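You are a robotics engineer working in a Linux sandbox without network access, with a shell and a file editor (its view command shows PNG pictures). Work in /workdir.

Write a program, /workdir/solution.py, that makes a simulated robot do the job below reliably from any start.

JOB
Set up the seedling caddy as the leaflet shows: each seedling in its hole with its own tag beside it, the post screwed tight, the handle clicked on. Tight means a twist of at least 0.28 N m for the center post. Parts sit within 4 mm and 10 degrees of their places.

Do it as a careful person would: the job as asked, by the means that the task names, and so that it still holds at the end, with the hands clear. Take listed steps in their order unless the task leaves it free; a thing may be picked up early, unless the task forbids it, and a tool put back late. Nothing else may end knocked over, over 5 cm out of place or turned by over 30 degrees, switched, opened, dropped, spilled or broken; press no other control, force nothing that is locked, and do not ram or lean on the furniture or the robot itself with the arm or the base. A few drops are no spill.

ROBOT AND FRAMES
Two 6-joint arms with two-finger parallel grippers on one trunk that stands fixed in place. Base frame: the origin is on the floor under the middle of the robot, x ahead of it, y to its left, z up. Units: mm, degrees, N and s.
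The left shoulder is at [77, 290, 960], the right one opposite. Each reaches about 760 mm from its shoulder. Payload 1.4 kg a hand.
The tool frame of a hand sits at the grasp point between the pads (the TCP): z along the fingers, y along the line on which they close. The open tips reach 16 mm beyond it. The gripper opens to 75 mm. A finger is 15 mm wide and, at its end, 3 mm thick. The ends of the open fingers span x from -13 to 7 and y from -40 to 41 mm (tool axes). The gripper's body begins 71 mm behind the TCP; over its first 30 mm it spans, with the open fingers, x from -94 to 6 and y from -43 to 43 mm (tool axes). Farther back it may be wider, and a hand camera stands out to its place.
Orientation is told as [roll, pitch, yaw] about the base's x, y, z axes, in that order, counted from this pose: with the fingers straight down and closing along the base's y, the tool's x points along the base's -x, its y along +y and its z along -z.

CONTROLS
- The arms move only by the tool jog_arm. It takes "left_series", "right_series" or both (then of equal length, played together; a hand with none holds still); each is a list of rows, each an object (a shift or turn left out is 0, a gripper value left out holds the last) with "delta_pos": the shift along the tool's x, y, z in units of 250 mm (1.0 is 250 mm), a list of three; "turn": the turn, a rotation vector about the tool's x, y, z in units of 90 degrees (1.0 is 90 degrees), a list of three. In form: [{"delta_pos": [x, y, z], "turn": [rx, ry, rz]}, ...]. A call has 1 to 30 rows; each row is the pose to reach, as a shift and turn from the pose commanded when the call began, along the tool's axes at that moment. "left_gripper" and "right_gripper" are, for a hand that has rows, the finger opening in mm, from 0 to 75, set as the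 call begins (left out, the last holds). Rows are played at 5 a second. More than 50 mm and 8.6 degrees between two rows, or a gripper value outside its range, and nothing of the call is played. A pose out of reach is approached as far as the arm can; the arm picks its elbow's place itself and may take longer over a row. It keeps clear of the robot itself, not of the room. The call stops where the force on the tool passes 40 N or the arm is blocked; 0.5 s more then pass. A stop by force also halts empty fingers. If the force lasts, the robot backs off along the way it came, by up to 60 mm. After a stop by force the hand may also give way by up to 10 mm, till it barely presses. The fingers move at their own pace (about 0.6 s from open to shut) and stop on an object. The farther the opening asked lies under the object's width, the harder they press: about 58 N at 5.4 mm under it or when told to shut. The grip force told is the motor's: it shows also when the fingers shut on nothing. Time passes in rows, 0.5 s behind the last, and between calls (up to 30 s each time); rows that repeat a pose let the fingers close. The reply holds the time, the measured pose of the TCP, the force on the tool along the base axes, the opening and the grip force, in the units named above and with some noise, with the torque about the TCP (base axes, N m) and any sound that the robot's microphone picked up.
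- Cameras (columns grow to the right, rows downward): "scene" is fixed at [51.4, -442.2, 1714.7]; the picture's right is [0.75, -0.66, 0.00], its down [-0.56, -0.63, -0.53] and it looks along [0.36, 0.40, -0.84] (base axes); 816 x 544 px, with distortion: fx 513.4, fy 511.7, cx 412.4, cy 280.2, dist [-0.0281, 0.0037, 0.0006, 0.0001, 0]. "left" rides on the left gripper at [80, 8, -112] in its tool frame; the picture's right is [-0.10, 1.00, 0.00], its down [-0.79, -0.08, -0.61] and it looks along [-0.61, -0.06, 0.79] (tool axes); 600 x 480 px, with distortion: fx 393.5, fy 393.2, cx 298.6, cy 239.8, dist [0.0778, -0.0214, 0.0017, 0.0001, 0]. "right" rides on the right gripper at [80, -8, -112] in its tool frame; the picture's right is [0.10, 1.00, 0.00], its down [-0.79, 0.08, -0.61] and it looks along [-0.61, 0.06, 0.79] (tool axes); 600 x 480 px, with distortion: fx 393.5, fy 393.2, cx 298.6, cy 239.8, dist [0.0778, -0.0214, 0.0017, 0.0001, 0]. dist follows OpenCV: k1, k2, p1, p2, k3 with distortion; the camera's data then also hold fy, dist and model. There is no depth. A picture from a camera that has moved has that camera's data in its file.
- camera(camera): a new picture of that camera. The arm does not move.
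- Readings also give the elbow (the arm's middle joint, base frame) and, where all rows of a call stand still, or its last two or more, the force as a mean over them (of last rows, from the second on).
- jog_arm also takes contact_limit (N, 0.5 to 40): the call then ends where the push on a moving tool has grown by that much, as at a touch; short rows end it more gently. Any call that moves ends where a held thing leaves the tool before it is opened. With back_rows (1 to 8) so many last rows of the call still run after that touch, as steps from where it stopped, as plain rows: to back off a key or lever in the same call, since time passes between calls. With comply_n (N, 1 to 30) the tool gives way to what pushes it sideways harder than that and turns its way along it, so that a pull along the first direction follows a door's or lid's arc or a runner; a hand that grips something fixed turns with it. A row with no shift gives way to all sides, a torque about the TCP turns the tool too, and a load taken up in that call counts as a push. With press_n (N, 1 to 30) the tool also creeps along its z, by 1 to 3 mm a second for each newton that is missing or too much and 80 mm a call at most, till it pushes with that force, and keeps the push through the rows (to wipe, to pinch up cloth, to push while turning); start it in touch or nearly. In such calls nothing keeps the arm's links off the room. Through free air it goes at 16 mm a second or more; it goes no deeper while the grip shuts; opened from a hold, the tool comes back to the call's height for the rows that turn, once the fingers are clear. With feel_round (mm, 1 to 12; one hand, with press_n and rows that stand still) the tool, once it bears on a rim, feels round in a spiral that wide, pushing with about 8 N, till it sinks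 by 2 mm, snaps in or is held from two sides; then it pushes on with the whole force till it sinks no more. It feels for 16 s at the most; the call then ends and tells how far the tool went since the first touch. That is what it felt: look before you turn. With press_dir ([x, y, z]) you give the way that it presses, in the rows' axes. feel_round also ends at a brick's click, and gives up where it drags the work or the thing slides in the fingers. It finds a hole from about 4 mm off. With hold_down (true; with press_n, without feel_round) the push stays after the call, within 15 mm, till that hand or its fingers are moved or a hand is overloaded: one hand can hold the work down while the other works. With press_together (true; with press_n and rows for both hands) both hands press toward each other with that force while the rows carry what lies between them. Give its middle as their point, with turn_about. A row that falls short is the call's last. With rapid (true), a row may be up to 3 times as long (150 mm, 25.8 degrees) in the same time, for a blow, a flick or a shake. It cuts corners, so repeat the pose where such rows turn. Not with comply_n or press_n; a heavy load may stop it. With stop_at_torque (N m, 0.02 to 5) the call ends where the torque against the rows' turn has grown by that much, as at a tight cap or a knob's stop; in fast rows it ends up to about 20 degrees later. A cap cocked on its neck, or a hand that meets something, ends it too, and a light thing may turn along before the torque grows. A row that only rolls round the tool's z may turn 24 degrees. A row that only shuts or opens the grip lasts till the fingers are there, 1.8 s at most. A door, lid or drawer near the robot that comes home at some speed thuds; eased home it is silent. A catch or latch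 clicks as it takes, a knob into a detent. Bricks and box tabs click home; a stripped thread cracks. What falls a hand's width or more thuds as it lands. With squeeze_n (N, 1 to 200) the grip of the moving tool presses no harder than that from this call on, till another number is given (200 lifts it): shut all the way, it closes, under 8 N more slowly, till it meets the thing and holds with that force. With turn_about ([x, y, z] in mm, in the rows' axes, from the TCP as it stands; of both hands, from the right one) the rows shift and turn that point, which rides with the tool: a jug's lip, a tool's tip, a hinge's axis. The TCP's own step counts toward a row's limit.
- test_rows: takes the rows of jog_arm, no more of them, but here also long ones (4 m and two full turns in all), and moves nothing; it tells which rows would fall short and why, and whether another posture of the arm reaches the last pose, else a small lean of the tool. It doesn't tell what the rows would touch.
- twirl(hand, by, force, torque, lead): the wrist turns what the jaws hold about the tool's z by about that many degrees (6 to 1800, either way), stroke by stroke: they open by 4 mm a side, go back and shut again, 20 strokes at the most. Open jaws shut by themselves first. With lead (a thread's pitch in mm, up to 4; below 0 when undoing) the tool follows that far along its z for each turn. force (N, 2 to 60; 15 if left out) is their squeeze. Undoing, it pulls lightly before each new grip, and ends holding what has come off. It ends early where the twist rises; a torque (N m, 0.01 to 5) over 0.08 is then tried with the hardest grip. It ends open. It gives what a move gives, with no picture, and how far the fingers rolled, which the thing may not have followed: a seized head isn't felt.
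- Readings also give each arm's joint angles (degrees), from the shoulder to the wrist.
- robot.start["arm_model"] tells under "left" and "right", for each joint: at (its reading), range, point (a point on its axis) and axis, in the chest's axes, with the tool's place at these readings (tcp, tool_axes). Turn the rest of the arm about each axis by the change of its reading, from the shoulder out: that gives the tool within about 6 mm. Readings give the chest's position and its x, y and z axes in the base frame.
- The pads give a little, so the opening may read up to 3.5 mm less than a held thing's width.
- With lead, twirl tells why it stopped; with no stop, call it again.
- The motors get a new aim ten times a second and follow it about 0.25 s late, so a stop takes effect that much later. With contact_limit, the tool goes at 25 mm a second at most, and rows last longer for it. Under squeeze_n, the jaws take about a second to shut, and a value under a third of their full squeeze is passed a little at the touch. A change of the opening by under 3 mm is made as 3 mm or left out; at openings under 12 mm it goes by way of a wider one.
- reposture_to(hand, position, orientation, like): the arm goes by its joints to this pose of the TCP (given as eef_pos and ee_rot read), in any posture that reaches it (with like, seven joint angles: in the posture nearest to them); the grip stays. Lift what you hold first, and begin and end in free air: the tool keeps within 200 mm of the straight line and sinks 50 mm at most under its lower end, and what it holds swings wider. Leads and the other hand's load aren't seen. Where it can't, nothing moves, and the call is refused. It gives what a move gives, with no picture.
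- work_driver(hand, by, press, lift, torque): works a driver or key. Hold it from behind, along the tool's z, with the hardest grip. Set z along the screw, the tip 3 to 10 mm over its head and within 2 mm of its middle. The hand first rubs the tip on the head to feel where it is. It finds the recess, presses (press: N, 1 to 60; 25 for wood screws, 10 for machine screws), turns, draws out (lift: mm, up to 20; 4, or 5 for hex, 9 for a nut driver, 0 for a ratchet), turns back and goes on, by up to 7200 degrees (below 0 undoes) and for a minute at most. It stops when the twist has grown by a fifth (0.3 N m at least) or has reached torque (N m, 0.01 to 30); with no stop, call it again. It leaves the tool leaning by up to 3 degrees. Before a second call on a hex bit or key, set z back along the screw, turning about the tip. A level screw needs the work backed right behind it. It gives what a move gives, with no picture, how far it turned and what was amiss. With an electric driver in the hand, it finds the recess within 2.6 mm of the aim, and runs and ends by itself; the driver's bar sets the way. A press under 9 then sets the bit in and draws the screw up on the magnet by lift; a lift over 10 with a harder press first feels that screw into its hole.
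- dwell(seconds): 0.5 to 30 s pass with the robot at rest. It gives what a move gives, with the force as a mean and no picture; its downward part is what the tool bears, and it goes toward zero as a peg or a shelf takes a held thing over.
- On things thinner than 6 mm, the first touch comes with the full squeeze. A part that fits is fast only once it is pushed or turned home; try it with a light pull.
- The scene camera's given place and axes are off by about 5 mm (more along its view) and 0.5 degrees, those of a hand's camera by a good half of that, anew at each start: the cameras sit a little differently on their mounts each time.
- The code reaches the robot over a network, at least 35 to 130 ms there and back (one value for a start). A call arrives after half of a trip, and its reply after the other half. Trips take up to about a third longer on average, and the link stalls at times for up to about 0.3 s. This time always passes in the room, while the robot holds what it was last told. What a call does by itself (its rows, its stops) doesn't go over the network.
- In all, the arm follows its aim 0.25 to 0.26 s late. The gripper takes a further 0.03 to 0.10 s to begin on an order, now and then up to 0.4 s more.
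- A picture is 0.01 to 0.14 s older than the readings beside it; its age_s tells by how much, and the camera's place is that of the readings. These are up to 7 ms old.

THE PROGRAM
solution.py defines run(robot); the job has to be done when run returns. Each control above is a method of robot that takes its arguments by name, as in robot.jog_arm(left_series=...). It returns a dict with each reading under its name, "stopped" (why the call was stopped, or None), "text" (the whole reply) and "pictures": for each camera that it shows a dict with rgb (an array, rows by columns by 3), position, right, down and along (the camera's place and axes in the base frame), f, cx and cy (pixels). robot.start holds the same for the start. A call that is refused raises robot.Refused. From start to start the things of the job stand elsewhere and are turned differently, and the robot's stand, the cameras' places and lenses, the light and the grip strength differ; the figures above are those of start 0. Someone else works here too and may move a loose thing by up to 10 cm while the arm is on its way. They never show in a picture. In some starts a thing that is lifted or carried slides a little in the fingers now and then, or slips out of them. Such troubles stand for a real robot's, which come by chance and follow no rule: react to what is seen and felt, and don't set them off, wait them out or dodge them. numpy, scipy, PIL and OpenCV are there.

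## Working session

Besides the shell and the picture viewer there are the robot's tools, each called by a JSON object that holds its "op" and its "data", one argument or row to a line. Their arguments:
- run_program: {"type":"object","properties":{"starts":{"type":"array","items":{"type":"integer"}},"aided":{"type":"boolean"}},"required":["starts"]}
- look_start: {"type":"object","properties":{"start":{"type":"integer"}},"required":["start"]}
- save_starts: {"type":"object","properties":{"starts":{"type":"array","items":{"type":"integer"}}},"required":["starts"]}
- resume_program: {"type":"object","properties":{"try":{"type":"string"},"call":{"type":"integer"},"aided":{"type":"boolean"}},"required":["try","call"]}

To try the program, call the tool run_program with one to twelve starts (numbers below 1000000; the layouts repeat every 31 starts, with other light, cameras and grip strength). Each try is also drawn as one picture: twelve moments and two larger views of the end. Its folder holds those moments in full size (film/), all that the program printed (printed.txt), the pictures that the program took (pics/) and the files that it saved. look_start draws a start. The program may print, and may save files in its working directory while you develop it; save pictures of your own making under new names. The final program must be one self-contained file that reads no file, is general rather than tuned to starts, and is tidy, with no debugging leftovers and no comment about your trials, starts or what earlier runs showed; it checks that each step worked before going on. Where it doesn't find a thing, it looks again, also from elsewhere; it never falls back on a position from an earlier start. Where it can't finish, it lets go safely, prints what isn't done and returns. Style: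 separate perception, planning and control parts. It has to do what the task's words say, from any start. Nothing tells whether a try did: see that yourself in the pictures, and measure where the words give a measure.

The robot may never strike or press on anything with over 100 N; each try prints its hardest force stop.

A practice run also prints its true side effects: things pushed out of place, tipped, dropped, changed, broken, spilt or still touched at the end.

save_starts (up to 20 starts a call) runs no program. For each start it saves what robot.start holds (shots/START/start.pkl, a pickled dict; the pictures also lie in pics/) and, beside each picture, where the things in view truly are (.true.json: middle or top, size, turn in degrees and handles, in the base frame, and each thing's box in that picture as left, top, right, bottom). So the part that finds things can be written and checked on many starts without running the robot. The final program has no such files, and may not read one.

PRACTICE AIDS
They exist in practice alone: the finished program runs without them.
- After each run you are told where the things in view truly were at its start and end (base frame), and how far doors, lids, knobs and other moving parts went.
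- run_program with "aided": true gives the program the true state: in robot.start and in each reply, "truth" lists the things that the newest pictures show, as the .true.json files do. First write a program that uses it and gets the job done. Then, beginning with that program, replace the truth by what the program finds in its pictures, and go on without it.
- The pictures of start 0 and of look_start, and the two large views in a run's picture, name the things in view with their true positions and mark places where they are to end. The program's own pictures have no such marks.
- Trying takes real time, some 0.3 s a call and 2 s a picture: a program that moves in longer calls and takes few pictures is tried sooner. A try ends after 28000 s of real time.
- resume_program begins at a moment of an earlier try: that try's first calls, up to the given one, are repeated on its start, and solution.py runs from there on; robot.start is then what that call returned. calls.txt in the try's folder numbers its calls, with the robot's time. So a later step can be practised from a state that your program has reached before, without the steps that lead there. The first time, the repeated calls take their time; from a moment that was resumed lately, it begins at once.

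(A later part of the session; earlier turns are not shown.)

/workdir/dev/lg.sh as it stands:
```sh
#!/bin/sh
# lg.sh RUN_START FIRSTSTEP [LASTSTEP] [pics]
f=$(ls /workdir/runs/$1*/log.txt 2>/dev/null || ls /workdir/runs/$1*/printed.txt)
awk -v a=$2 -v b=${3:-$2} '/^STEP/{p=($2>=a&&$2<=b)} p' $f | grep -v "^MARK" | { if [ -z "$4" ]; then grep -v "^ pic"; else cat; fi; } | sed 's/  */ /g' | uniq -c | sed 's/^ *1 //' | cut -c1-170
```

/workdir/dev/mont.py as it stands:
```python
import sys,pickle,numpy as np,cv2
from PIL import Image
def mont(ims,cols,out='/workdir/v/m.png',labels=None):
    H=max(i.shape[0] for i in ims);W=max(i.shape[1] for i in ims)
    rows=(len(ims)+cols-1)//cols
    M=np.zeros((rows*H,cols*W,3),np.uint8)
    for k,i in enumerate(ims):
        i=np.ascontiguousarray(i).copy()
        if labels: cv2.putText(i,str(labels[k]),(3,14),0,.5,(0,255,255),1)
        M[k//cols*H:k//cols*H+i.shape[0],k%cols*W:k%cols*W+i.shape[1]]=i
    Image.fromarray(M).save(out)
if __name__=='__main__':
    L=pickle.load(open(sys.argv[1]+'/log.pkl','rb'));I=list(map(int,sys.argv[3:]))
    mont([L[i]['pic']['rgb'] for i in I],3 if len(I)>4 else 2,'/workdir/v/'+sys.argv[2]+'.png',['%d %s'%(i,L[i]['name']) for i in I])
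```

```bash
cd /workdir/dev/src; cat 60_con*
```

```text
# ---------------------------------------------------------------------------------------------------
# Control: the joints are springs with friction, so commands lead the wanted readings and shake them loose
# ---------------------------------------------------------------------------------------------------

class Arm:
    FRICTION = np.array([0.25, 1.0, 0.6, 0.8, 0.45, 0.45])
    STIFFNESS = np.radians([80, 75, 80, 14, 13, 13])
    DITHER = np.array([0.3, 1.3, -0.9, 1.1, 0.6, 0.7])
    ROWS = 30

    def __init__(self, robot, hand, calibration):
        self.robot, self.hand, self.side, self.calibration = robot, hand, SIDES[hand], calibration
        self.reply = robot.start
        self.command, self.command_known = self.read, False
        self.droop = np.array([0, -0.2, -0.25, 0, 0, 0])
        self.sounds = ""

    def reading(self, name):
        return self.reply[f"{self.hand}_{name}"]

    @property
    def read(self):
        axes = Rotation.from_euler("xyz", self.reading("ee_rot"), degrees=True).as_matrix() @ FINGERS_DOWN
        return joints_for(self.side, pose(self.reading("eef_pos"), axes))

    @property
    def opening(self):
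        return self.reading("grip_width")

    @property
    def tool(self):
        return self.calibration.tool(Stance(self.side, self.read, self.command, self.opening))

    def readings_for(self, tools):
        return np.clip(self.calibration.readings_for(self.side, tools), LOWEST - 3, HIGHEST)

    def take_picture(self):
        picture = self.robot.camera(camera=self.hand)["pictures"][self.hand]
        axes = Rotation.from_matrix(np.column_stack([picture[name] for name in ("right", "down", "along")])).as_matrix()
        read = joints_for(self.side, pose(picture["position"], axes) @ inverse(camera_mount(self.side)))
        command = np.clip(self.command, read - 2 * self.FRICTION, read + 2 * self.FRICTION)
        return View(picture), Stance(self.side, read, command, self.opening)

    def reset_command(self):
        """Commands the present pose outright. Rows count from the command, which is unknown after a stop."""
        self.command = self.read
        self.reply = self.robot.reposture_to(hand=self.hand, position=self.reading("eef_pos"), orientation=self.reading("ee_rot"),
                                             like=self.reading("joint angles"))
        self.command_known = True

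    def play(self, commands, opening=None, **options):
        """Plays joint commands as rows."""
        commands = np.clip(commands, LOWEST - 6, HIGHEST + 1)
        if opening is not None:
            options[f"{self.hand}_gripper"] = float(np.clip(opening, 0, 75))
        for first in range(0, len(commands), self.ROWS):
            chunk = commands[first:first + self.ROWS]
            steps = inverse(tool_at(self.side, self.command)) @ tool_at(self.side, chunk)
            options[f"{self.hand}_series"] = [{"delta_pos": (step[:3, 3] / 250).tolist(), "turn": (turn_of(step) / 90).tolist()}
                                              for step in steps]
            self.reply, self.command = self.robot.jog_arm(**options), chunk[-1]
            self.sounds += self.reply.get("heard") or ""
            if self.reply["stopped"]:
                self.command, self.command_known = self.read, "now the measured one" in self.reply["stopped"]
                if "torque grew" in self.reply["stopped"]:
                    return
                raise Trouble(f"the {self.hand} arm stopped: {self.reply['stopped']}")

    def follow(self, legs, extra=0.0, **options):
        """Passes through runs of joint readings, leading each joint by its friction and pausing between the runs."""
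        commands = [self.command[None]]
        for leg in legs:
            if len(leg) > 1:
                lead = self.FRICTION * np.tanh(np.gradient(leg, axis=0) * (len(leg) - 1) / 0.5)
                commands += [leg + self.droop + extra + 0.9 * lead]
        commands += [commands[-1][-1:]]
        self.play(self.playable(np.vstack(commands))[1:], **options)

    def playable(self, commands):
        """The commands, with more of them where a row would be too long."""
        pieces = [subdivided(self.side, pair, 45, 7.5)[1:] for pair in np.stack([commands[:-1], commands[1:]], 1)]
        return np.vstack([commands[:1], *(piece if len(piece) else end[None] for piece, end in zip(pieces, commands[1:]))])

    def travel(self, corners):
        if not self.command_known:
            self.reset_command()
        self.follow([subdivided(self.side, pair, 32, 6) for pair in np.stack([corners[:-1], corners[1:]], 1)])

    def slide(self, *tools, step=7.0):
        """Moves the tool along straight lines."""
        legs = []
        for start, end in zip((self.tool, *tools), tools):
            change = change_between(start, end)
            count = int(np.ceil(max(length(change[:3]) / step, length(change[3:]) / 4)))
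            legs.append(self.readings_for(nudged(start, np.linspace(0, 1, count + 1)[:, None] * change)))
        self.follow(legs)

    def shake(self, commands, strengths):
        """Plays each command with a swing of the dither, to and fro by turns."""
        swings = np.outer(strengths * (-1) ** np.arange(len(strengths)), self.DITHER)
        self.play(self.playable(np.vstack([self.command, np.repeat(commands + swings, 2, 0)]))[1:])

    def settle(self, tool, tolerance=1.0, point=np.zeros(3), tries=3):
        """Brings a point that rides with the tool to its place, within the tolerance if it can."""
        wanted = self.readings_for(tool)
        for _ in range(tries):
            if length((carry(self.tool, point) - carry(tool, point)) * (1, 1, 0.5)) < tolerance:
                break
            self.shake(wanted + self.droop, np.linspace(1, 0.5, 6))
            self.droop = np.clip(self.droop + 0.3 * (wanted - self.read), -self.FRICTION / 2, self.FRICTION / 2)

    def effort(self, joints, point, push):
        """How far the joints must be commanded beyond their readings to push down on a point."""
        true = joints + self.calibration.joint_errors(self.side, joints)
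        return joint_torques(self.side, true, point, -push * Z) / self.STIFFNESS

    def lean(self, command):
        """Eases the command over to another while the hand is held in place by what it touches."""
        steps = subdivided(self.side, np.array([self.command, command]), 12, 3)
        self.play(np.vstack([steps[1:], command]))

    def relax(self):
        self.lean(self.read)

    def set_fingers(self, opening, squeeze=200.0):
        """Opens or shuts the fingers, and waits till they rest."""
        self.play(np.tile(self.command, (5, 1)), opening, squeeze_n=squeeze)
        for _ in range(6):
            before = self.opening
            if abs(before - opening) < 3:
                break
            self.play(np.tile(self.command, (3, 1)))
            if abs(self.opening - before) < 0.4:
                break


class Worker:
    """Looks, fetches and sets down, with one arm at a time."""

    def __init__(self, robot):
        self.world = World()
        self.planner = Planner(self.world)
        self.arms = {side: Arm(robot, hand, self.world.calibration) for hand, side in SIDES.items()}
        self.arm = self.arms[1]
        self.held = self.plan = self.source = None

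    @property
    def skin(self):
        hand = hand_skin(self.arm.side, self.arm.opening)
        return np.vstack([hand, carry(self.held.in_tool, self.held.shape.skin)]) if self.held else hand

    def look(self):
        view, stance = self.arm.take_picture()
        Observer(self.world, view, stance).observe()
        return view.eye

    def use(self, side):
        if side != self.arm.side:
            self.park()
            self.arm = self.arms[side]

    def park(self):
        self.travel(self.planner.park(self.arm.side))

    def travel(self, joints):
        self.arm.travel(self.planner.route(self.arm.side, self.arm.read, joints, self.skin, [self.held]))

    def go(self, tool, opening=None):
        """Travels to a tool pose. The fingers narrow before the way, or widen after it."""
        if opening is not None and opening < self.arm.opening - 3:
            self.arm.set_fingers(opening)
        self.travel(self.arm.readings_for(tool))
        if opening is not None and opening > self.arm.opening + 3:
            self.arm.set_fingers(opening)

    def view(self, target, distance, earlier, without=(), toward=Z):
        """Looks at a point from somewhere new, with the arm in use if that can."""
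        floor = BOARD_TOP + 140 * any(map(self.world.lacks, STOCK))
        for side in (self.arm.side,) if self.held else (self.arm.side, -self.arm.side):
            tool = self.planner.lookout(side, target, distance, earlier, floor, [*without, self.held], toward)
            if tool is not None:
                self.use(side)
                self.go(tool, None if self.held else 75)
                earlier.append(self.look())
                return

    def transfer(self, thing, berth):
        plan = Errand(self.planner, thing, berth, self.arm.side).plan()
        if plan is None:
            raise Trouble(f"there is no way to bring the {thing.name} to its place")
        return plan

    def preview(self, thing, berth):
        """Looks at a berth from where the hand will be, for a thing that will hide it."""
        plan = self.transfer(thing, berth)
        self.use(plan.side)
        self.go(shifted(self.world.caddy @ plan.goal @ plan.grasp, (berth.depth + 25) * Z), 75)
        self.look()

    def approach(self, thing, berth):
        """Brings the open hand before a thing and looks at it there, till the plan suits what is seen."""
        for _ in range(4):
            plan, planned = self.transfer(thing, berth), inverse(self.world.bench) @ thing.frame
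            self.use(plan.side)
            self.go(shifted(thing.frame @ plan.grasp, STANDOFF * plan.way_in), thing.shape.opening)
            self.look()
            if not self.world.just_saw(thing) or thing.kind != berth.kind:
                thing.doubted = True
                raise Trouble(f"the {berth.name} is not where it was")
            change = change_between(self.world.bench @ planned, thing.frame)
            if length(change[:3]) < 6 and length(change[3:]) < 6:
                return plan
        raise Trouble(f"the {thing.name} is not seen in one place")

    def grips(self, shape):
        return 0.75 * shape.width < self.arm.opening < shape.width + 3

    def grip(self, thing, berth):
        """Shuts the fingers on a thing in a way that suits its berth. Returns the plan."""
        plan = self.approach(thing, berth)
        arm, tool = self.arm, thing.frame @ plan.grasp
        arm.slide(tool)
        arm.settle(tool, 1.8)
        arm.set_fingers(0, thing.shape.squeeze)
        if not self.grips(thing.shape):
            thing.doubted = True
            raise Trouble(f"the fingers missed the {thing.name}")
        return plan

    def let_go(self, shape, way):
        self.arm.relax()
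        self.arm.set_fingers(shape.opening)
        self.held = None
        self.world.touch_caddy(0.6)
        self.arm.slide(shifted(self.arm.tool, STANDOFF * way))
        self.look()

    def take(self, thing, berth):
        self.plan = self.grip(thing, berth)
        self.source = Berth(thing.shape, (inverse(self.world.caddy) @ thing.frame)[None], HOLDER_TOP * (thing.shape is TAG))
        tool = thing.frame @ self.plan.grasp
        off_aim = carry(inverse(self.arm.tool), tool[:3, 3]) * (1, 0, 1)
        thing.in_tool, thing.spread = shifted(inverse(self.plan.grasp), off_aim), spread_of((1.5, 0.5, 1.5), (1.5, 4, 1.5))
        self.held = thing
        for arm in self.arms.values():
            arm.sounds = ""
        self.arm.slide(shifted(tool, LIFT * Z))
        self.look()

    def drag(self, thing, shift, rise):
        """Slides the caddy by one of its parts. Pulling up by some rise keeps it from tipping."""
        goal = inverse(self.world.caddy) @ shifted(thing.frame, shift)
        plan = self.grip(thing, Berth(thing.shape, goal[None]))
        arm, start = self.arm, self.arm.tool
        shift = (self.world.caddy @ goal - thing.frame)[:3, 3]
        arm.slide(shifted(start, rise * Z), shifted(start, shift + rise * Z), step=5)
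        arm.settle(shifted(start, shift + rise * Z), 1.5)
        arm.slide(shifted(start, shift))
        self.world.move_caddy(pose((arm.tool - start)[:3, 3] * (1, 1, 0)))
        self.let_go(thing.shape, plan.way_out)

    def hover(self, height):
        """The tool pose that holds the thing so high over its goal."""
        return shifted(self.world.caddy @ self.plan.goal, height * Z) @ inverse(self.held.in_tool)

    def offset(self):
        """Where the held thing is, counted from its goal."""
        return (self.arm.tool @ self.held.in_tool - self.world.caddy @ self.plan.goal)[:3, 3]

    def has_slid(self):
        change = change_between(self.plan.grasp, inverse(self.held.in_tool))
        return length(change[:3]) > 6 or length(change[3:]) > 6

    def carry_over(self, berth):
        """Brings the held thing over its goal, and plans anew if it has slid in the fingers."""
        for _ in range(4):
            if not self.grips(self.held.shape):
                raise Trouble(f"the {self.held.name} has slipped out")
            if self.plan is None or self.has_slid():
                self.plan = None
                self.plan = self.transfer(self.held, berth)
            self.go(self.hover(self.plan.berth.depth + 20))
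            self.look()
            if self.world.base.doubted:
                raise Trouble("the caddy is not where it was")
            if not self.has_slid() and length(self.offset()[:2]) < 25:
                return
        raise Trouble(f"the {self.held.name} keeps sliding")

    def enter(self):
        """Pecks round the mouth of a berth till the held thing goes in."""
        arm, shape, depth = self.arm, self.held.shape, self.plan.berth.depth
        arm.slide(self.hover(depth + 5))
        arm.settle(self.hover(depth + 5), shape.leeway, self.held.in_tool[:3, 3], 2)
        misses, aim = [], np.zeros(3)
        for count in range(1, 25):
            arm.slide(shifted(self.hover(depth - 9), aim), step=4.5)
            print("     peck", aim[:2], self.offset() - depth * Z, arm.reading("contact_force"))
            if self.offset()[2] < depth - min(4.5, 0.55 * depth):
                return
            misses.append(self.offset())
            up = shifted(self.hover(depth + 11), aim)
            aim = aim + 0.7 * (likeliest_spot(misses, shape.leeway) - misses[-1]) * (1, 1, 0)
            aim = np.clip(aim, -5 * shape.leeway, 5 * shape.leeway)
            arm.slide(up, shifted(self.hover(depth + 11), aim))
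            if count % shape.pecks_per_look == 0:
                self.world.touch_caddy(0.5)
                self.look()
                if self.has_slid():
                    raise Trouble(f"the {self.held.name} has slid in the fingers")
        raise Trouble(f"the {self.held.name} does not go in")

    def set_down(self, berth):
        self.carry_over(berth)
        arm, thing, plan = self.arm, self.held, self.plan
        if plan.berth.depth:
            self.enter()
        arm.slide(self.hover(-3))
        joints = arm.readings_for(self.hover(-3))
        arm.shake(joints + arm.effort(joints, carry(self.hover(0), thing.in_tool[:3, 3]), 1.5), np.linspace(1, 0.5, 4))
        print("     down", self.offset(), arm.reading("contact_force"))
        self.world.put(thing, self.world.caddy @ plan.goal, spread_of((2, 2, 1.5), (2, 2, 3)))
        self.let_go(thing.shape, plan.way_out)

    def lay_aside(self):
        """Sets the held thing down wherever that is easiest."""
        thing, side = self.held, self.arm.side
        berths = [self.source, *Errand(self.planner, thing, self.source, side).stopovers()]
        plans = [Errand(self.planner, thing, berth, side).search([], NEVER) for berth in berths]
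        self.plan = min(filter(None, plans), key=lambda plan: plan.cost, default=None)
        self.set_down(self.plan.berth if self.plan else self.source)

    def recover(self):
        """After a trouble: notes a lost thing, and gets the hand clear."""
        arm, thing = self.arm, self.held
        if not arm.command_known:
            arm.reset_command()
        arm.relax()
        if thing and thing.held and not self.grips(thing.shape):
            below = (*carry(arm.tool @ thing.in_tool, thing.shape.centre)[:2], BOARD_TOP)
            self.world.put(thing, shifted(thing.shape.resting(thing.shape.rests[0].tilt, 0.0), below), ASKEW)
        if not (thing and thing.held):
            self.held = None
            arm.set_fingers(max(arm.opening + 12, 30))
        if self.world.base:
            self.world.touch_caddy(2)
        self.withdraw([self.held])

    def withdraw(self, without):
        self.arm.slide(self.planner.escape(self.arm.side, self.arm.tool, self.skin, without))


class Fitter(Worker):
    """Also screws the post and presses the handle on."""
    TWIST_STOP, TWIST, TWIST_SQUEEZE, HOLD_DOWN, MOST_TURNS = 0.45, 0.55, 42.0, 9.0, 8
    PUSHES = (12, 18, 24, 29, 34)

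    def screw(self, post):
        """Turns the post stroke by stroke till it is tight."""
        side, grasps = self.planner.sweep(post)
        span = self.planner.SWEEP_STEP * (len(grasps) - 1)
        self.use(side)
        middle = shifted(grasps[len(grasps) // 2], post.frame[:3, 3])
        self.go(self.planner.escape(side, middle, hand_skin(side, POST.opening), [post]), POST.opening)
        self.look()
        self.arm.slide(self.post_axis(post) @ grasps[len(grasps) // 2])
        for _ in range(int(self.MOST_TURNS * 360 / span)):
            self.arm.follow([self.arc(self.post_axis(post), grasps[0], 0, 7)])
            self.look()
            tell(post, "stroke")
            tight = self.stroke(self.post_axis(post), grasps[0], span)
            self.world.touch_caddy(1.5)
            if tight:
                self.withdraw([post])
                self.look()
                return
        raise Trouble("the post does not get tight")

    def post_axis(self, post):
        if not self.world.just_saw(post):
            raise Trouble("the post is not seen on the stud")
        height = np.clip(carry(inverse(self.world.caddy), post.frame[:3, 3])[2], POST_SEAT, POST_SEAT + THREAD)
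        return pose(carry(self.world.caddy, height * Z))

    def swing(self, grasp):
        """How far the hand has come round, clockwise from a grasp."""
        return wrapped(heading(grasp[:3, 1]) - heading(self.arm.tool[:3, 1]) - 90) + 90

    def arc(self, axis, grasp, end, step):
        angles = np.linspace(self.swing(grasp), end, int(abs(end - self.swing(grasp)) / step) + 2)
        return self.arm.readings_for(axis @ pose(axes=rot(Z, -angles)) @ grasp)

    def stroke(self, axis, grasp, span):
        """Grips, turns and lets go. Returns whether the post is tight."""
        arm, tight = self.arm, False

        def twist(end, step, **options):
            """Turns while pushing down, which keeps the caddy from turning along. Returns the twist at the end."""
            joints = self.arc(axis, grasp, min(end, span), step)
            push = arm.effort(joints, carry(axis, POST_GRIP * Z), self.HOLD_DOWN)
            arm.follow([joints], push, **options)
            print("     twist", self.swing(grasp), arm.reading("torque"), arm.reading("contact_force"), arm.opening)
            return arm.reading("torque")[2]

        if length((arm.tool - axis @ grasp)[:3, 3]) > 6:
            arm.slide(axis @ grasp)
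        arm.settle(axis @ grasp, 2.0)
        arm.set_fingers(0, self.TWIST_SQUEEZE)
        if not self.grips(POST):
            raise Trouble("the fingers missed the post")
        for _ in range(30):
            if tight or self.swing(grasp) > span - 8:
                break
            felt = twist(self.swing(grasp) + 5, 2.5)
            tight = felt > self.TWIST
            if felt < self.TWIST / 2:
                twist(span, self.planner.SWEEP_STEP, stop_at_torque=self.TWIST_STOP)
        arm.relax()
        arm.set_fingers(POST.opening)
        return tight

    def press(self, handle):
        """Pushes on the handle with the shut fingertips, harder and harder till it clicks."""
        side, tool = self.planner.push(carry(handle.frame, HANDLE_TOP * Z), [handle])
        on_handle = inverse(pose(carry(handle.frame, HANDLE_TOP * Z))) @ tool
        self.use(side)
        arm = self.arm
        self.go(shifted(tool, LIFT * Z), 40)
        self.look()
        if not self.world.just_saw(handle):
            raise Trouble("the handle is not seen on the post")
        top = carry(self.world.caddy @ HANDLE_LOOSE.poses[0], HANDLE_TOP * Z)
        tool = shifted(on_handle, top)
        arm.set_fingers(0, 20)
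        arm.slide(shifted(tool, 4 * Z))
        arm.settle(shifted(tool, 4 * Z), 1.5, FINGERTIP * Z)
        joints = arm.readings_for(shifted(tool, -2 * Z))
        for push in self.PUSHES:
            arm.lean(joints + arm.effort(joints, top, push))
            print("     push", push, off(arm, tool, FINGERTIP * Z), arm.reading("contact_force"))
            if self.clicked:
                break
        arm.relax()
        self.world.touch_caddy(1.5)
        arm.slide(shifted(tool, LIFT * Z))
        arm.set_fingers(40)
        self.look()

    @property
    def clicked(self):
        return any(sound in arm.sounds for arm in self.arms.values() for sound in ("snap", "click"))
```

```bash
cd /workdir/dev/src; cat 70_job*
```

```text
# ---------------------------------------------------------------------------------------------------
# The job
# ---------------------------------------------------------------------------------------------------

class Job(Fitter):
    TRIES = 8
    FAR, PULL = 530.0, 45.0
    SPOTS = {1: ((30, 320), (-140, 270)), -1: ((50, -260), (70, -420), (-130, -230), (-130, -320))}
    HAUNTS = {TAG: ((-130, -230), (-130, -320)), CUP: ((50, -260), (70, -420), (60, -540), (-50, -330)),
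              PLATE: ((30, 320),), POST: ((-140, 270), (-60, 400)), HANDLE: ((-140, 270), (-200, 370), (-60, 450))}
    SLANTS = (Z - 0.7 * X, Z - 0.4 * X + 0.5 * Y, Z - 0.4 * X - 0.5 * Y, Z)

    def __init__(self, robot):
        super().__init__(robot)
        self.mishaps = (Trouble, robot.Refused)

    def survey(self):
        """Finds the tray, calibrates each arm on it, and looks over each arm's side of the bench."""
        for side in (1, -1):
            self.arm = self.arms[side]
            self.park()
        for x, y in ((480, 80), (480, -80), (480, 240), (400, 80), (600, 80)):
            if not self.world.base:
                self.view(np.array([x, y, BOARD_TOP]), 430, [])
        if not self.world.base:
            raise Trouble("the tray is not in sight")
        for side in (-1, 1):
            self.use(side)
            earlier = []
            for distance in (380, 300, 340, 290):
                self.view(carry(self.world.caddy, 30 * Z), distance, earlier, [self.world.base])
            for spot in self.SPOTS[side]:
                self.view(carry(self.world.bench, (*spot, 20)), 320, [], self.world.things, self.SLANTS[0])

    def unclear(self):
        return [thing for thing in self.world.things if thing.doubted or thing.shape.kind_colours and not thing.kind]

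    def tour(self):
        """Spots and slants for a search: first where the missing things are mostly kept, then all over the bench."""
        for slant in self.SLANTS[1:]:
            for shape, spots in self.HAUNTS.items():
                yield from ((spot, slant) for spot in spots if self.world.lacks(shape))
        for slant in self.SLANTS[::3]:
            for y in range(-540, 460, 165):
                yield from (((x, y), slant) for x in ((-160, 0, 130) if y % 2 else (130, 0, -160)))

    def take_stock(self):
        """Looks again till each thing is known: first where an unclear one was, then elsewhere."""
        world, eyes, tour = self.world, {}, self.tour()
        slants = collections.defaultdict(lambda: list(self.SLANTS))
        while self.unclear() or any(map(world.lacks, STOCK)):
            thing = next((thing for thing in self.unclear() if slants[thing]), None)
            if thing:
                distance = 230 if thing not in eyes and not thing.is_landmark else 330
                self.view(thing.middle, distance, eyes.setdefault(thing, []), [thing], slants[thing].pop(0))
                continue
            spot, slant = next(tour, (None, None))
            if spot is None:
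                missing = [shape.name for shape in STOCK if world.lacks(shape)] or ["kind of a seedling or tag"]
                raise Trouble(f"the {missing[0]} is not to be seen")
            self.view(carry(world.bench, (*spot, 20)), 340, [], world.things, slant)

    def choose(self, berth):
        """The thing for a berth: one that is on the caddy already, or else of twins the left one for the left berth."""
        world = self.world
        twins = [other for other in CUP_BERTHS + TAG_BERTHS if other.name == berth.name and other is not berth]
        things = [thing for thing in world.all(berth.shape)
                  if thing.kind == berth.kind and not any(twin.holds(world.caddy, thing) for twin in twins)]
        if not things:
            for thing in world.all(berth.shape):
                thing.votes *= thing.settled
            raise Trouble(f"no {berth.name} is left")
        leftward = np.sign(sum(berth.poses[0, 1, 3] - twin.poses[0, 1, 3] for twin in twins))
        return max(things, key=lambda thing: (berth.miss(world.caddy, thing.frame)[0] < 20,
                                              world.over_caddy(thing.middle), leftward * thing.middle[1]))

    def fill(self, berth):
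        """Carries the right thing, by stopovers if need be, till it is seen in the berth."""
        if self.held and (self.plan is None or berth is PLATE_BERTH):
            self.lay_aside()
        for _ in range(6):
            self.take_stock()
            if not self.held:
                thing = self.choose(berth)
                thing.settled = berth.holds(self.world.caddy, thing)
                if thing.settled:
                    return thing
                if berth is PLATE_BERTH and not self.world.over_caddy(thing.middle):
                    self.preview(thing, berth)
                self.take(thing, berth)
            self.set_down(berth)
        raise Trouble(f"the {berth.name} does not sit in its place")

    def lay_plate(self):
        self.fill(PLATE_BERTH)
        self.world.cover()

    def draw_near(self):
        """Slides a far caddy nearer, so that the hand gets to the far sockets without touching the plants."""
        self.take_stock()
        if self.world.caddy[0, 3] > self.FAR:
            shift = self.planner.free_shift((self.world.bench - self.world.caddy)[:3, 3] * (1, 1, 0) - self.PULL * X)
            self.drag(self.world.base, shift, 0)

    def fit_post(self):
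        self.take_stock()
        if not self.world.one(POST).settled:
            self.fill(POST_LOOSE)
        post = self.world.one(POST)
        self.screw(post)
        if not POST_BERTH.holds(self.world.caddy, post):
            raise Trouble("the post is not down on the plate")

    def put_back(self):
        """Slides the caddy back to where it stood."""
        for _ in range(2):
            self.take_stock()
            shift = self.planner.free_shift((self.world.bench - self.world.caddy)[:3, 3] * (1, 1, 0))
            if length(shift) > 4:
                self.drag(self.world.one(POST), shift, 8)

    def fit_handle(self):
        self.press(self.fill(HANDLE_LOOSE))
        if not self.clicked:
            raise Trouble("the handle has not clicked")

    def inspect(self):
        """Looks at the caddy afresh, and mends what is out of place."""
        world, earlier = self.world, []
        for thing in world.all(CUP) + world.all(TAG):
            thing.doubted, thing.settled = True, False
        for slant in self.SLANTS[:3]:
            self.view(carry(world.caddy, 60 * Z), 300, earlier, world.things, slant)
        for berth in CUP_BERTHS + TAG_BERTHS:
            self.fill(berth)
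        for berth in (POST_BERTH, HANDLE_BERTH):
            if not berth.holds(world.caddy, world.one(berth.shape)):
                raise Trouble(f"the {berth.name} does not sit in its place")

    def clear_hands(self):
        if self.held:
            self.lay_aside()
        self.park()

    def persist(self, step):
        """Tries a step again after each trouble. Returns whether it got done."""
        for attempt in range(self.TRIES):
            try:
                if attempt:
                    self.recover()
                step()
                return True
            except self.mishaps as trouble:
                print(f"Trouble: {trouble}")
        return False

    def steps(self):
        """The steps in the leaflet's order, each with its name."""
        return [("find the parts", self.survey), ("lay the plate on the tray", self.lay_plate),
                ("bring the caddy within reach", self.draw_near),
                *((f"set a {berth.name}", functools.partial(self.fill, berth)) for berth in CUP_BERTHS + TAG_BERTHS),
                ("screw the post tight", self.fit_post), ("put the caddy where it stood", self.put_back),
                ("click the handle on", self.fit_handle), ("check the caddy", self.inspect)]

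    def work(self):
        left = self.steps()
        while left and self.persist(left[0][1]):
            left.pop(0)
        if not self.persist(self.clear_hands):
            left.append(("take the hand away", None))
        print("Not done: " + "; ".join(name for name, _ in left) if left else "The caddy is set up.")


def run(robot):
    Job(robot).work()
```

```bash
cd /workdir/dev; ls /workdir/runs | tail -15; ./lg.sh 030_start83 9 14 | grep -v peck | head -80
```

```text
029_start2
029_start30
029_start4
030_start63
030_start64
030_start68
030_start69
030_start72
030_start74
030_start76
030_start80
030_start83
030_start84
030_start86
030_start92
STEP 9 set a mustard tag t=330 real 365
PLAN t=346 mustard tag L cost 0.2 tilt 15>15 az -1>0 [85. 80. 30.] 
 before mustard tag seen [-155.19 -190. 0.37] yaw -0.1 tilt 0.3 true [-155. -190. 28.] yaw -90.0 tilt 0 err [-0.22 0.15 0.37]
 width 37.3 26.4 [-1.71 -0.2 -0.91 -0.06 0.06 -0.43]
 held mustard tag seen [-153.5 -190.82 36.25] yaw 0.2 tilt 0.4 true [-154. -191. 65.] yaw -90.0 tilt 0 err [ 0.56 0.36 -0.75]
 down [ 0.21 -0.37 -0.56] [3.3, -2.5, 2.8]
 after mustard tag seen [85.87 80.5 30.12] yaw -0.0 tilt 1.1 true [85. 80. 58.] yaw -90.0 tilt 0 err [0.36 0.42 0.11]
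STEP 10 set a collard tag t=382 real 427
PLAN t=391 collard tag R cost 2.3 tilt 26>25 az 1>0 [85. 0. 30.] 
 before collard tag seen [-102.95 -359.24 -0.83] yaw 0.5 tilt 0.9 true [-105. -360. 28.] yaw -90.0 tilt 0 err [ 1.63 0.72 -0.83]
 width 37.0 25.6 [0.09 0.37 2.19 0.05 1.47 0.65]
 held collard tag seen [-103.6 -359.3 33.11] yaw -0.3 tilt 0.7 true [-105. -359. 63.] yaw -90.0 tilt 1 err [ 1.69 -0.46 -1.89]
 down [-2.97 0.97 -0.93] [3.0, 3.1, 3.4]
 after collard tag seen [83.9 1.52 30.13] yaw 0.1 tilt 1.8 true [80. 3. 58.] yaw -89.0 tilt 4 err [ 3.06 -1.19 0.12]
STEP 11 set a kohlrabi tag t=425 real 487
PLAN t=430 kohlrabi tag R cost 0.5 tilt 15>15 az 1>0 [ 85. -80. 30.] 
 before kohlrabi tag seen [-154.55 -359.74 0.07] yaw 0.1 tilt 0.3 true [-155. -360. 28.] yaw -90.0 tilt 0 err [0.31 0.23 0.07]
 width 37.0 26.7 [ 0.08 -0.19 1.47 0.27 0.21 0.05]
 held kohlrabi tag seen [-155.28 -358.9 35.25] yaw -0.3 tilt 0.3 true [-156. -359. 63.] yaw -90.0 tilt 0 err [0.63 0.19 0.25]
 down [-0.01 -0.8 0.27] [-2.1, -1.7, 1.5]
 after kohlrabi tag seen [ 85.96 -79.66 30.19] yaw 0.2 tilt 0.6 true [ 85. -79. 58.] yaw -90.0 tilt 0 err [ 0.67 -0.6 0.19]
STEP 12 set a collard tag t=468 real 563
PLAN t=479 collard tag L cost 0.4 tilt 21>25 az 0>0 [-85. 80. 30.] 
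 before collard tag seen [77.48 1.88 30.33] yaw -0.2 tilt 4.1 true [80. 3. 58.] yaw -90.0 tilt 5 err [-0.52 -1.12 0.26]
 width 37.3 25.5 [-2.84 0.14 -0.26 -0.37 -1.78 -0.63]
 held collard tag seen [80.26 1.01 66.23] yaw 0.3 tilt 2.3 true [81. 1. 94.] yaw -90.0 tilt 6 err [ 0.39 -0.14 0.21]
 down [ 0.53 0.77 -0.06] [0.7, -0.6, 3.1]
 after collard tag seen [-84.71 80.73 30.72] yaw -1.6 tilt 0.3 true [-84. 81. 58.] yaw -91.0 tilt 0 err [-0.73 -0.11 0.72]
STEP 13 set a kohlrabi tag t=509 real 630
PLAN t=516 kohlrabi tag R cost 0.0 tilt 5>5 az 2>0 [-85. 0. 30.] 
 before kohlrabi tag seen [-154.5 -274.95 -0.11] yaw 0.0 tilt 0.2 true [-155. -275. 28.] yaw -90.0 tilt 0 err [ 0.45 -0.02 -0.11]
 width 37.3 25.7 [-2.11 -0.1 -1.12 0.31 -0.51 -0.21]
 held kohlrabi tag seen [-155.07 -274.89 36.22] yaw -0.0 tilt 0.5 true [-156. -275. 64.] yaw -90.0 tilt 0 err [0.72 0.21 0.22]
 down [-1. 0.73 0.12] [1.9, 3.3, 3.0]
 after kohlrabi tag seen [-85.81 1.66 30.43] yaw -1.0 tilt 0.2 true [-85. 2. 58.] yaw -91.0 tilt 0 err [-0.72 -0.33 0.43]
STEP 14 set a mustard tag t=544 real 690
PLAN t=548 mustard tag R cost 0.0 tilt 0>0 az 3>-26 [-85. -80. 30.] 
 before mustard tag seen [-104.7 -275.03 -0.18] yaw -179.9 tilt 0.4 true [-105. -275. 28.] yaw -90.0 tilt 0 err [ 0.13 -0.04 -0.18]
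 width 37.3 21.1 [-4.01 0.16 -4.29 -0.13 -0.27 0.23]
 held mustard tag seen [-100.5 -274.25 42.29] yaw 179.9 tilt 0.9 true [-101. -274. 70.] yaw -90.0 tilt 1 err [ 0.04 -0.25 0.29]
 down [ 1.32 -0.68 0.12] [3.0, 1.9, 3.9]
 after mustard tag seen [-84.29 -79.71 29.18] yaw -179.6 tilt 0.5 true [-85. -78. 58.] yaw -89.0 tilt 0 err [ 0.47 -1.83 -0.82]
```

```bash
cd /workdir/dev; cat ov.py ob.py ed.py; ls /workdir/runs/030_start83 | sed 's/_[0-9]*\././' | sort | uniq -c; nproc
```

```text
import sys,cv2
from mont import mont
d=sys.argv[1];I=list(map(int,sys.argv[2:]))
import glob
d=glob.glob('/workdir/runs/%s*'%d)[0]
ims=[cv2.imread('%s/ov_%03d.jpg'%(d,i))[...,::-1] for i in I]
if len(I)>1: ims=[cv2.resize(i,None,fx=.62 if len(I)<=4 else .45,fy=.62 if len(I)<=4 else .45,interpolation=cv2.INTER_AREA) for i in ims]
mont(ims,1 if len(I)==1 else 2 if len(I)<=4 else 3,labels=I)
import glob,sys
exec(open('/workdir/dev/sol.py').read()+open('/workdir/dev/dbg.py').read().replace('Observer.observe=observe',''))
from mont import mont
def load(run,i):
    f=glob.glob('/workdir/runs/%s*/obs_%03d.pkl'%(run,i))[0]
    w,pic,st,truth=Up(open(f,'rb')).load();DBG.truth=truth;DBG.fits=[]
    return w,pic,st
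def replay(run,i):
    w,pic,st=load(run,i);v=View(pic);o=Observer(w,v,st);o.observe();return w,v,o
def base_img(v):
    im=np.clip(v.rgb,0,255).astype(np.uint8).copy();im[~v.free]//=2;im[~v.free,2]+=40;return im
def zoomfit(v,P,N,colour,size=700,z=None,reach=4,gain=1):
    u=v.pixels(P);lo=np.maximum(u.min(0)-12,0).astype(int);hi=np.minimum(u.max(0)+12,v.size).astype(int)
    z=z or min(8,size/max(hi-lo))
    im=cv2.resize(np.clip(v.rgb*gain,0,255).astype(np.uint8)[lo[1]:hi[1],lo[0]:hi[0]],None,fx=z,fy=z,interpolation=cv2.INTER_CUBIC)
    o,f=nearest_edges(v,u,N,np.full(len(u),float(reach)),colour)
    for a,n,oo,ff in zip(u,N,o,f):
        c=tuple(np.round((a-lo+.5)*z-.5).astype(int).tolist())
        cv2.circle(im,c,2,(0,255,255) if ff and abs(oo)<1.2 else (255,0,255) if ff else (255,0,0),-1)
        if ff: cv2.line(im,c,tuple(np.round((a+n*oo-lo+.5)*z-.5).astype(int).tolist()),(255,255,255),1)
    return im
def zoom(w,v,t,**k): return zoomfit(v,*edges_of(v,t.shape,t.frame,w.solids([t])),**k)
def sub(f,a,b):
    import glob
    f=glob.glob('/workdir/dev/src/%s*'%f)[0]
    s=open(f).read();assert s.count(a)==1,(f,a,s.count(a));open(f,'w').write(s.replace(a,b))
def between(f,a,b,new):
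    import glob
    f=glob.glob('/workdir/dev/src/%s*'%f)[0]
    s=open(f).read();assert s.count(a)==1,(f,a,s.count(a));i=s.index(a);j=s.index(b,i+1) if b else len(s);open(f,'w').write(s[:i]+new+s[j:])
      1 calls.txt
      1 film
      1 film.png
      1 mark_s1.pkl
      1 mark_s10.pkl
      1 mark_s11.pkl
      1 mark_s12.pkl
      1 mark_s13.pkl
      1 mark_s14.pkl
      1 mark_s15.pkl
      1 mark_s2.pkl
      1 mark_s3.pkl
      1 mark_s4.pkl
      1 mark_s5.pkl
      1 mark_s6.pkl
      1 mark_s7.pkl
      1 mark_s8.pkl
      1 mark_s9.pkl
     68 obs.pkl
     68 ov.jpg
      1 pics
      1 printed.txt
      1 solution.py
2
```

```bash
cd /workdir/dev; ./lg.sh 030_start69 10 12 | head -60; echo ......; ./lg.sh 030_start64 10 12 | head -50
```

```text
STEP 10 set a collard tag t=650 real 801
PLAN t=659 collard tag R cost 2.3 tilt 41>40 az 1>1 [85. 0. 30.] 
 before collard tag seen [-105.68 -358.26 -0.38] yaw -0.0 tilt 0.6 true [-105. -360. 28.] yaw -90.0 tilt 0 err [-0.96 1.76 -0.38]
 width 37.3 21.1 [ 0.87 1.17 -1.73 -0.22 -0.05 1.63]
 held collard tag seen [-108.21 -357.83 35.66] yaw -1.3 tilt 1.6 true [-107. -360. 64.] yaw -91.0 tilt 1 err [-1.63 1.53 -0.35]
 peck [0. 0.] [ -2.85 -1.52 -11.95] [3.7, 1.9, -0.6]
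 down [-3.01 -1. -0.43] [0.3, 0.9, 1.8]
 after collard tag UNSEEN [46.86 -2.25 30.14] yaw 0.4 tilt 0.1 true [48. -4. 50.] yaw -90.0 tilt 50 err [-1.17 1.74 8.14]
STEP 11 set a kohlrabi tag t=696 real 880
PLAN t=702 kohlrabi tag R cost 1.0 tilt 35>35 az 1>1 [ 85. -80. 30.] 
 before kohlrabi tag seen [-156.5 -359.6 0.22] yaw -0.1 tilt 0.2 true [-155. -360. 28.] yaw -90.0 tilt 0 err [-1.59 0.33 0.22]
 width 37.4 21.4 [-2.15 1.02 -0.62 -0.83 -0.43 0.92]
 held kohlrabi tag seen [-155.77 -357.66 35.92] yaw -0.2 tilt 1.5 true [-155. -360. 64.] yaw -90.0 tilt 1 err [-1.15 1.69 -0.09]
 peck [0. 0.] [-0.86 0.56 -8.94] [0.2, 0.0, 1.6]
 down [ 0.61 -0.69 0.76] [2.7, 1.9, 2.7]
 after kohlrabi tag seen [ 46.67 -82.31 30.7 ] yaw 0.8 tilt 0.4 true [ 47. -82. 58.] yaw -89.0 tilt 0 err [-0.48 -0.18 0.7 ]
STEP 12 set a collard tag t=743 real 955
PLAN t=746 collard tag R cost 4.5 tilt 37>30 az 45>1 [-85. 80. 30.] 
 before collard tag seen [41.75 0.46 29.03] yaw 23.3 tilt 15.3 true [48. -4. 50.] yaw -90.0 tilt 50 err [-5.37 -2.87 6.03]
Trouble: the fingers missed the collard tag
      7 Trouble: there is no way to bring the collard tag to its place
FAILED set a collard tag
 kohlrabi seedling seen [ 3.88 -81.38 4.37] yaw 30.2 tilt 0.3 true [ 4. -82. 48.] yaw -57.0 tilt 0 err [0.09 0.7 0.37]
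 collard seedling seen [-83.07 77.89 4.05] yaw -29.8 tilt 0.1 true [-83. 77. 48.] yaw 63.0 tilt 0 err [-0.11 0.8 0.05]
 plate seen [-39.15 -2.87 29.99] yaw 0.2 tilt 0.1 true [-39. -3. 33.] yaw -90.0 tilt 0 err [-0.15 0.13 0.49]
 mustard seedling seen [-82.49 -81.81 4.11] yaw -15.0 tilt 0.0 true [-83. -83. 49.] yaw -81.0 tilt 0 err [ 0.49 1.19 -0.89]
 collard seedling seen [0.53 0.79 5.3 ] yaw 90.7 tilt 18.9 true [12. -2. 50.] yaw 0.0 tilt 23 err [ 2.7 4.34 -3.07]
 kohlrabi seedling seen [-82.94 -2.31 4.06] yaw 164.9 tilt 0.1 true [-83. -3. 48.] yaw 45.0 tilt 0 err [0.05 0.63 0.06]
 mustard tag UNSEEN [-123.79 -83.01 30.35] yaw -1.4 tilt 0.9 true [-124. -84. 58.] yaw -90.0 tilt 0 err [0.04 1.42 0.34]
 kohlrabi tag UNSEEN [-155.71 -273.41 -0.22] yaw -0.4 tilt 0.1 true [-155. -275. 28.] yaw -90.0 tilt 0 err [-0.68 1.64 -0.22]
 kohlrabi tag seen [ 45.74 -82.55 30.36] yaw 1.1 tilt 0.5 true [ 46. -83. 58.] yaw -89.0 tilt 0 err [-0.03 0.47 0.36]
 collard tag seen [47.7 7.64 30.89] yaw 30.5 tilt 5.9 true [46. 3. 52.] yaw -79.0 tilt 42 err [2.24 1.79 6.74]
 collard tag UNSEEN [-105.19 -189.39 -0.02] yaw -0.1 tilt 0.8 true [-105. -190. 28.] yaw -90.0 tilt 0 err [ 0.2 0.65 -0.03]
 mustard tag seen [45.41 77.09 30.71] yaw 0.5 tilt 4.9 true [43. 77. 58.] yaw -90.0 tilt 6 err [0.05 0.27 0.61]
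 mustard seedling seen [ 2.92 77.04 4.44] yaw 29.8 tilt 0.3 true [ 3. 76. 49.] yaw -50.0 tilt 0 err [ 0.07 0.88 -0.56]
 post UNSEEN [-159.87 245.53 8.29] yaw -59.8 tilt 90.6 true [-204. 216. 7.] yaw -104.0 tilt 97 err [ 0.59 -0.69 0.75]
 handle UNSEEN [-177.69 382.67 14.99] yaw -2.4 tilt 104.0 true [-160. 384. 11.] yaw 94.0 tilt 104 err [ 0.2 -0.15 -0.47]
END t=816 real 1046
......
STEP 10 set a collard tag t=536 real 639
PLAN t=546 collard tag R cost 4.1 tilt 10>10 az -0>0 [-85. -80. 30.] STOPOVER
 before collard tag seen [-103.89 -359.48 -0.14] yaw 0.0 tilt 0.2 true [-105. -360. 28.] yaw -90.0 tilt 0 err [ 1. 0.53 -0.14]
 width 37.2 27.0 [-1.65 0.78 0.28 -0.83 -0.46 -0.85]
 held collard tag seen [-103.03 -359.05 33.68] yaw 0.7 tilt 1.1 true [-105. -360. 62.] yaw -90.0 tilt 1 err [ 1.7 0.47 -0.32]
 peck [0. 0.] [-0.23 0.72 -7.18] [-3.0, -2.1, 0.4]
 down [ 0.19 -0.1 0.65] [-0.4, 0.1, 2.2]
 after collard tag seen [-124.6 -80.25 30.41] yaw 0.3 tilt 0.3 true [-125. -81. 58.] yaw -90.0 tilt 0 err [0.51 0.65 0.41]
PLAN t=589 collard tag L cost 1.0 tilt 35>35 az -1>1 [85. 0. 30.] 
 before collard tag seen [-125.08 -80.94 30.16] yaw -0.4 tilt 0.5 true [-125. -81. 58.] yaw -90.0 tilt 0 err [0.14 0.1 0.16]
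 width 37.2 27.6 [ 0.15 0.42 2.32 -1.15 -0.12 -0.56]
 held collard tag seen [-124.95 -77.91 62.36] yaw 0.7 tilt 0.9 true [-127. -79. 91.] yaw -90.0 tilt 1 err [ 2.3 0.7 -0.64]
 peck [0. 0.] [ 3.56 -3.91 -4.14] [1.5, -0.9, 2.0]
 peck [-2.49 2.74] [ 2.88 -2.16 -0.29] [2.7, -0.6, 2.6]
 peck [-4.51 4.25] [-3.89 1.73 -5.52] [0.2, 0.4, 1.4]
 down [-1.78 -0.01 -0.79] [1.9, -1.8, 3.5]
 after collard tag seen [43.22 2.07 30. ] yaw 0.2 tilt 1.6 true [40. 3. 58.] yaw -90.0 tilt 3 err [ 2.46 -0.75 -0.01]
STEP 11 set a kohlrabi tag t=627 real 777
PLAN t=636 kohlrabi tag R cost 4.1 tilt 40>40 az 0>0 [ 85. -80. 30.] 
 before kohlrabi tag seen [-154.47 -359.86 0.29] yaw 0.1 tilt 0.1 true [-155. -360. 28.] yaw -90.0 tilt 0 err [0.47 0.12 0.29]
 width 37.0 26.5 [ 0.71 0.18 -1.41 -0.17 0.79 0.19]
 held kohlrabi tag seen [-153.8 -360.52 38.17] yaw -0.2 tilt 0.5 true [-153. -360. 66.] yaw -90.0 tilt 1 err [-0.6 -0.69 0.17]
 peck [0. 0.] [ 0.24 1.36 -7.28] [3.7, 3.1, 0.2]
 down [1.76 1.66 0.74] [0.7, 2.3, 1.9]
 after kohlrabi tag seen [ 46.5 -78.35 30.42] yaw 0.9 tilt 0.4 true [ 45. -78. 58.] yaw -89.0 tilt 0 err [ 1.34 -0.27 0.42]
STEP 12 set a collard tag t=667 real 842
PLAN t=679 collard tag L cost 0.9 tilt 33>35 az 3>1 [-85. 80. 30.] 
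 before collard tag seen [38.27 2.99 28.72] yaw 2.3 tilt 1.7 true [46. 4. 51.] yaw -89.0 tilt 49 err [-6.97 -1.35 5.7 ]
Trouble: the fingers missed the collard tag
PLAN t=785 collard tag L cost 0.9 tilt 28>30 az 4>0 [-85. 80. 30.] 
 before collard tag seen [38.1 1.89 28.53] yaw 3.3 tilt 1.6 true [44. 4. 50.] yaw -88.0 tilt 47 err [-5.13 -2.32 6.52]
Trouble: the fingers missed the collard tag
PLAN t=881 collard tag L cost 0.9 tilt 34>35 az 5>0 [-85. 80. 30.] 
 before collard tag seen [37.36 1.21 28.14] yaw 5.1 tilt 1.5 true [44. 4. 50.] yaw -88.0 tilt 47 err [-5.92 -2.82 6.14]
Trouble: the fingers missed the collard tag
PLAN t=977 collard tag L cost 0.9 tilt 33>35 az 6>0 [-85. 80. 30.] 
 before collard tag seen [36.64 0.83 27.95] yaw 5.6 tilt 1.7 true [44. 4. 50.] yaw -88.0 tilt 47 err [-6.54 -3.23 5.94]
Trouble: the fingers missed the collard tag
PLAN t=1074 collard tag L cost 0.9 tilt 33>35 az 7>0 [-85. 80. 30.] 
 before collard tag seen [36.8 0.97 28.04] yaw 5.8 tilt 2.2 true [44. 4. 50.] yaw -88.0 tilt 47 err [-6.12 -3.21 6.02]
Trouble: the fingers missed the collard tag
PLAN t=1170 collard tag L cost 1.0 tilt 33>35 az 7>0 [-85. 80. 30.] 
 before collard tag seen [36.9 1.46 27.99] yaw 6.0 tilt 2.5 true [44. 4. 50.] yaw -88.0 tilt 47 err [-5.91 -2.86 5.96]
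Trouble: the fingers missed the collard tag
PLAN t=1266 collard tag L cost 1.1 tilt 32>35 az 8>0 [-85. 80. 30.] 
 before collard tag seen [36.68 0.5 27.83] yaw 6.5 tilt 2.9 true [44. 4. 50.] yaw -88.0 tilt 47 err [-6.01 -4. 5.8 ]
Trouble: the fingers missed the collard tag
Trouble: the collard tag is not where it was
FAILED set a collard tag
 collard seedling seen [-82.69 79.9 4.01] yaw 44.7 tilt 0.5 true [-83. 79. 48.] yaw -61.0 tilt 0 err [0.63 0.63 0. ]
```

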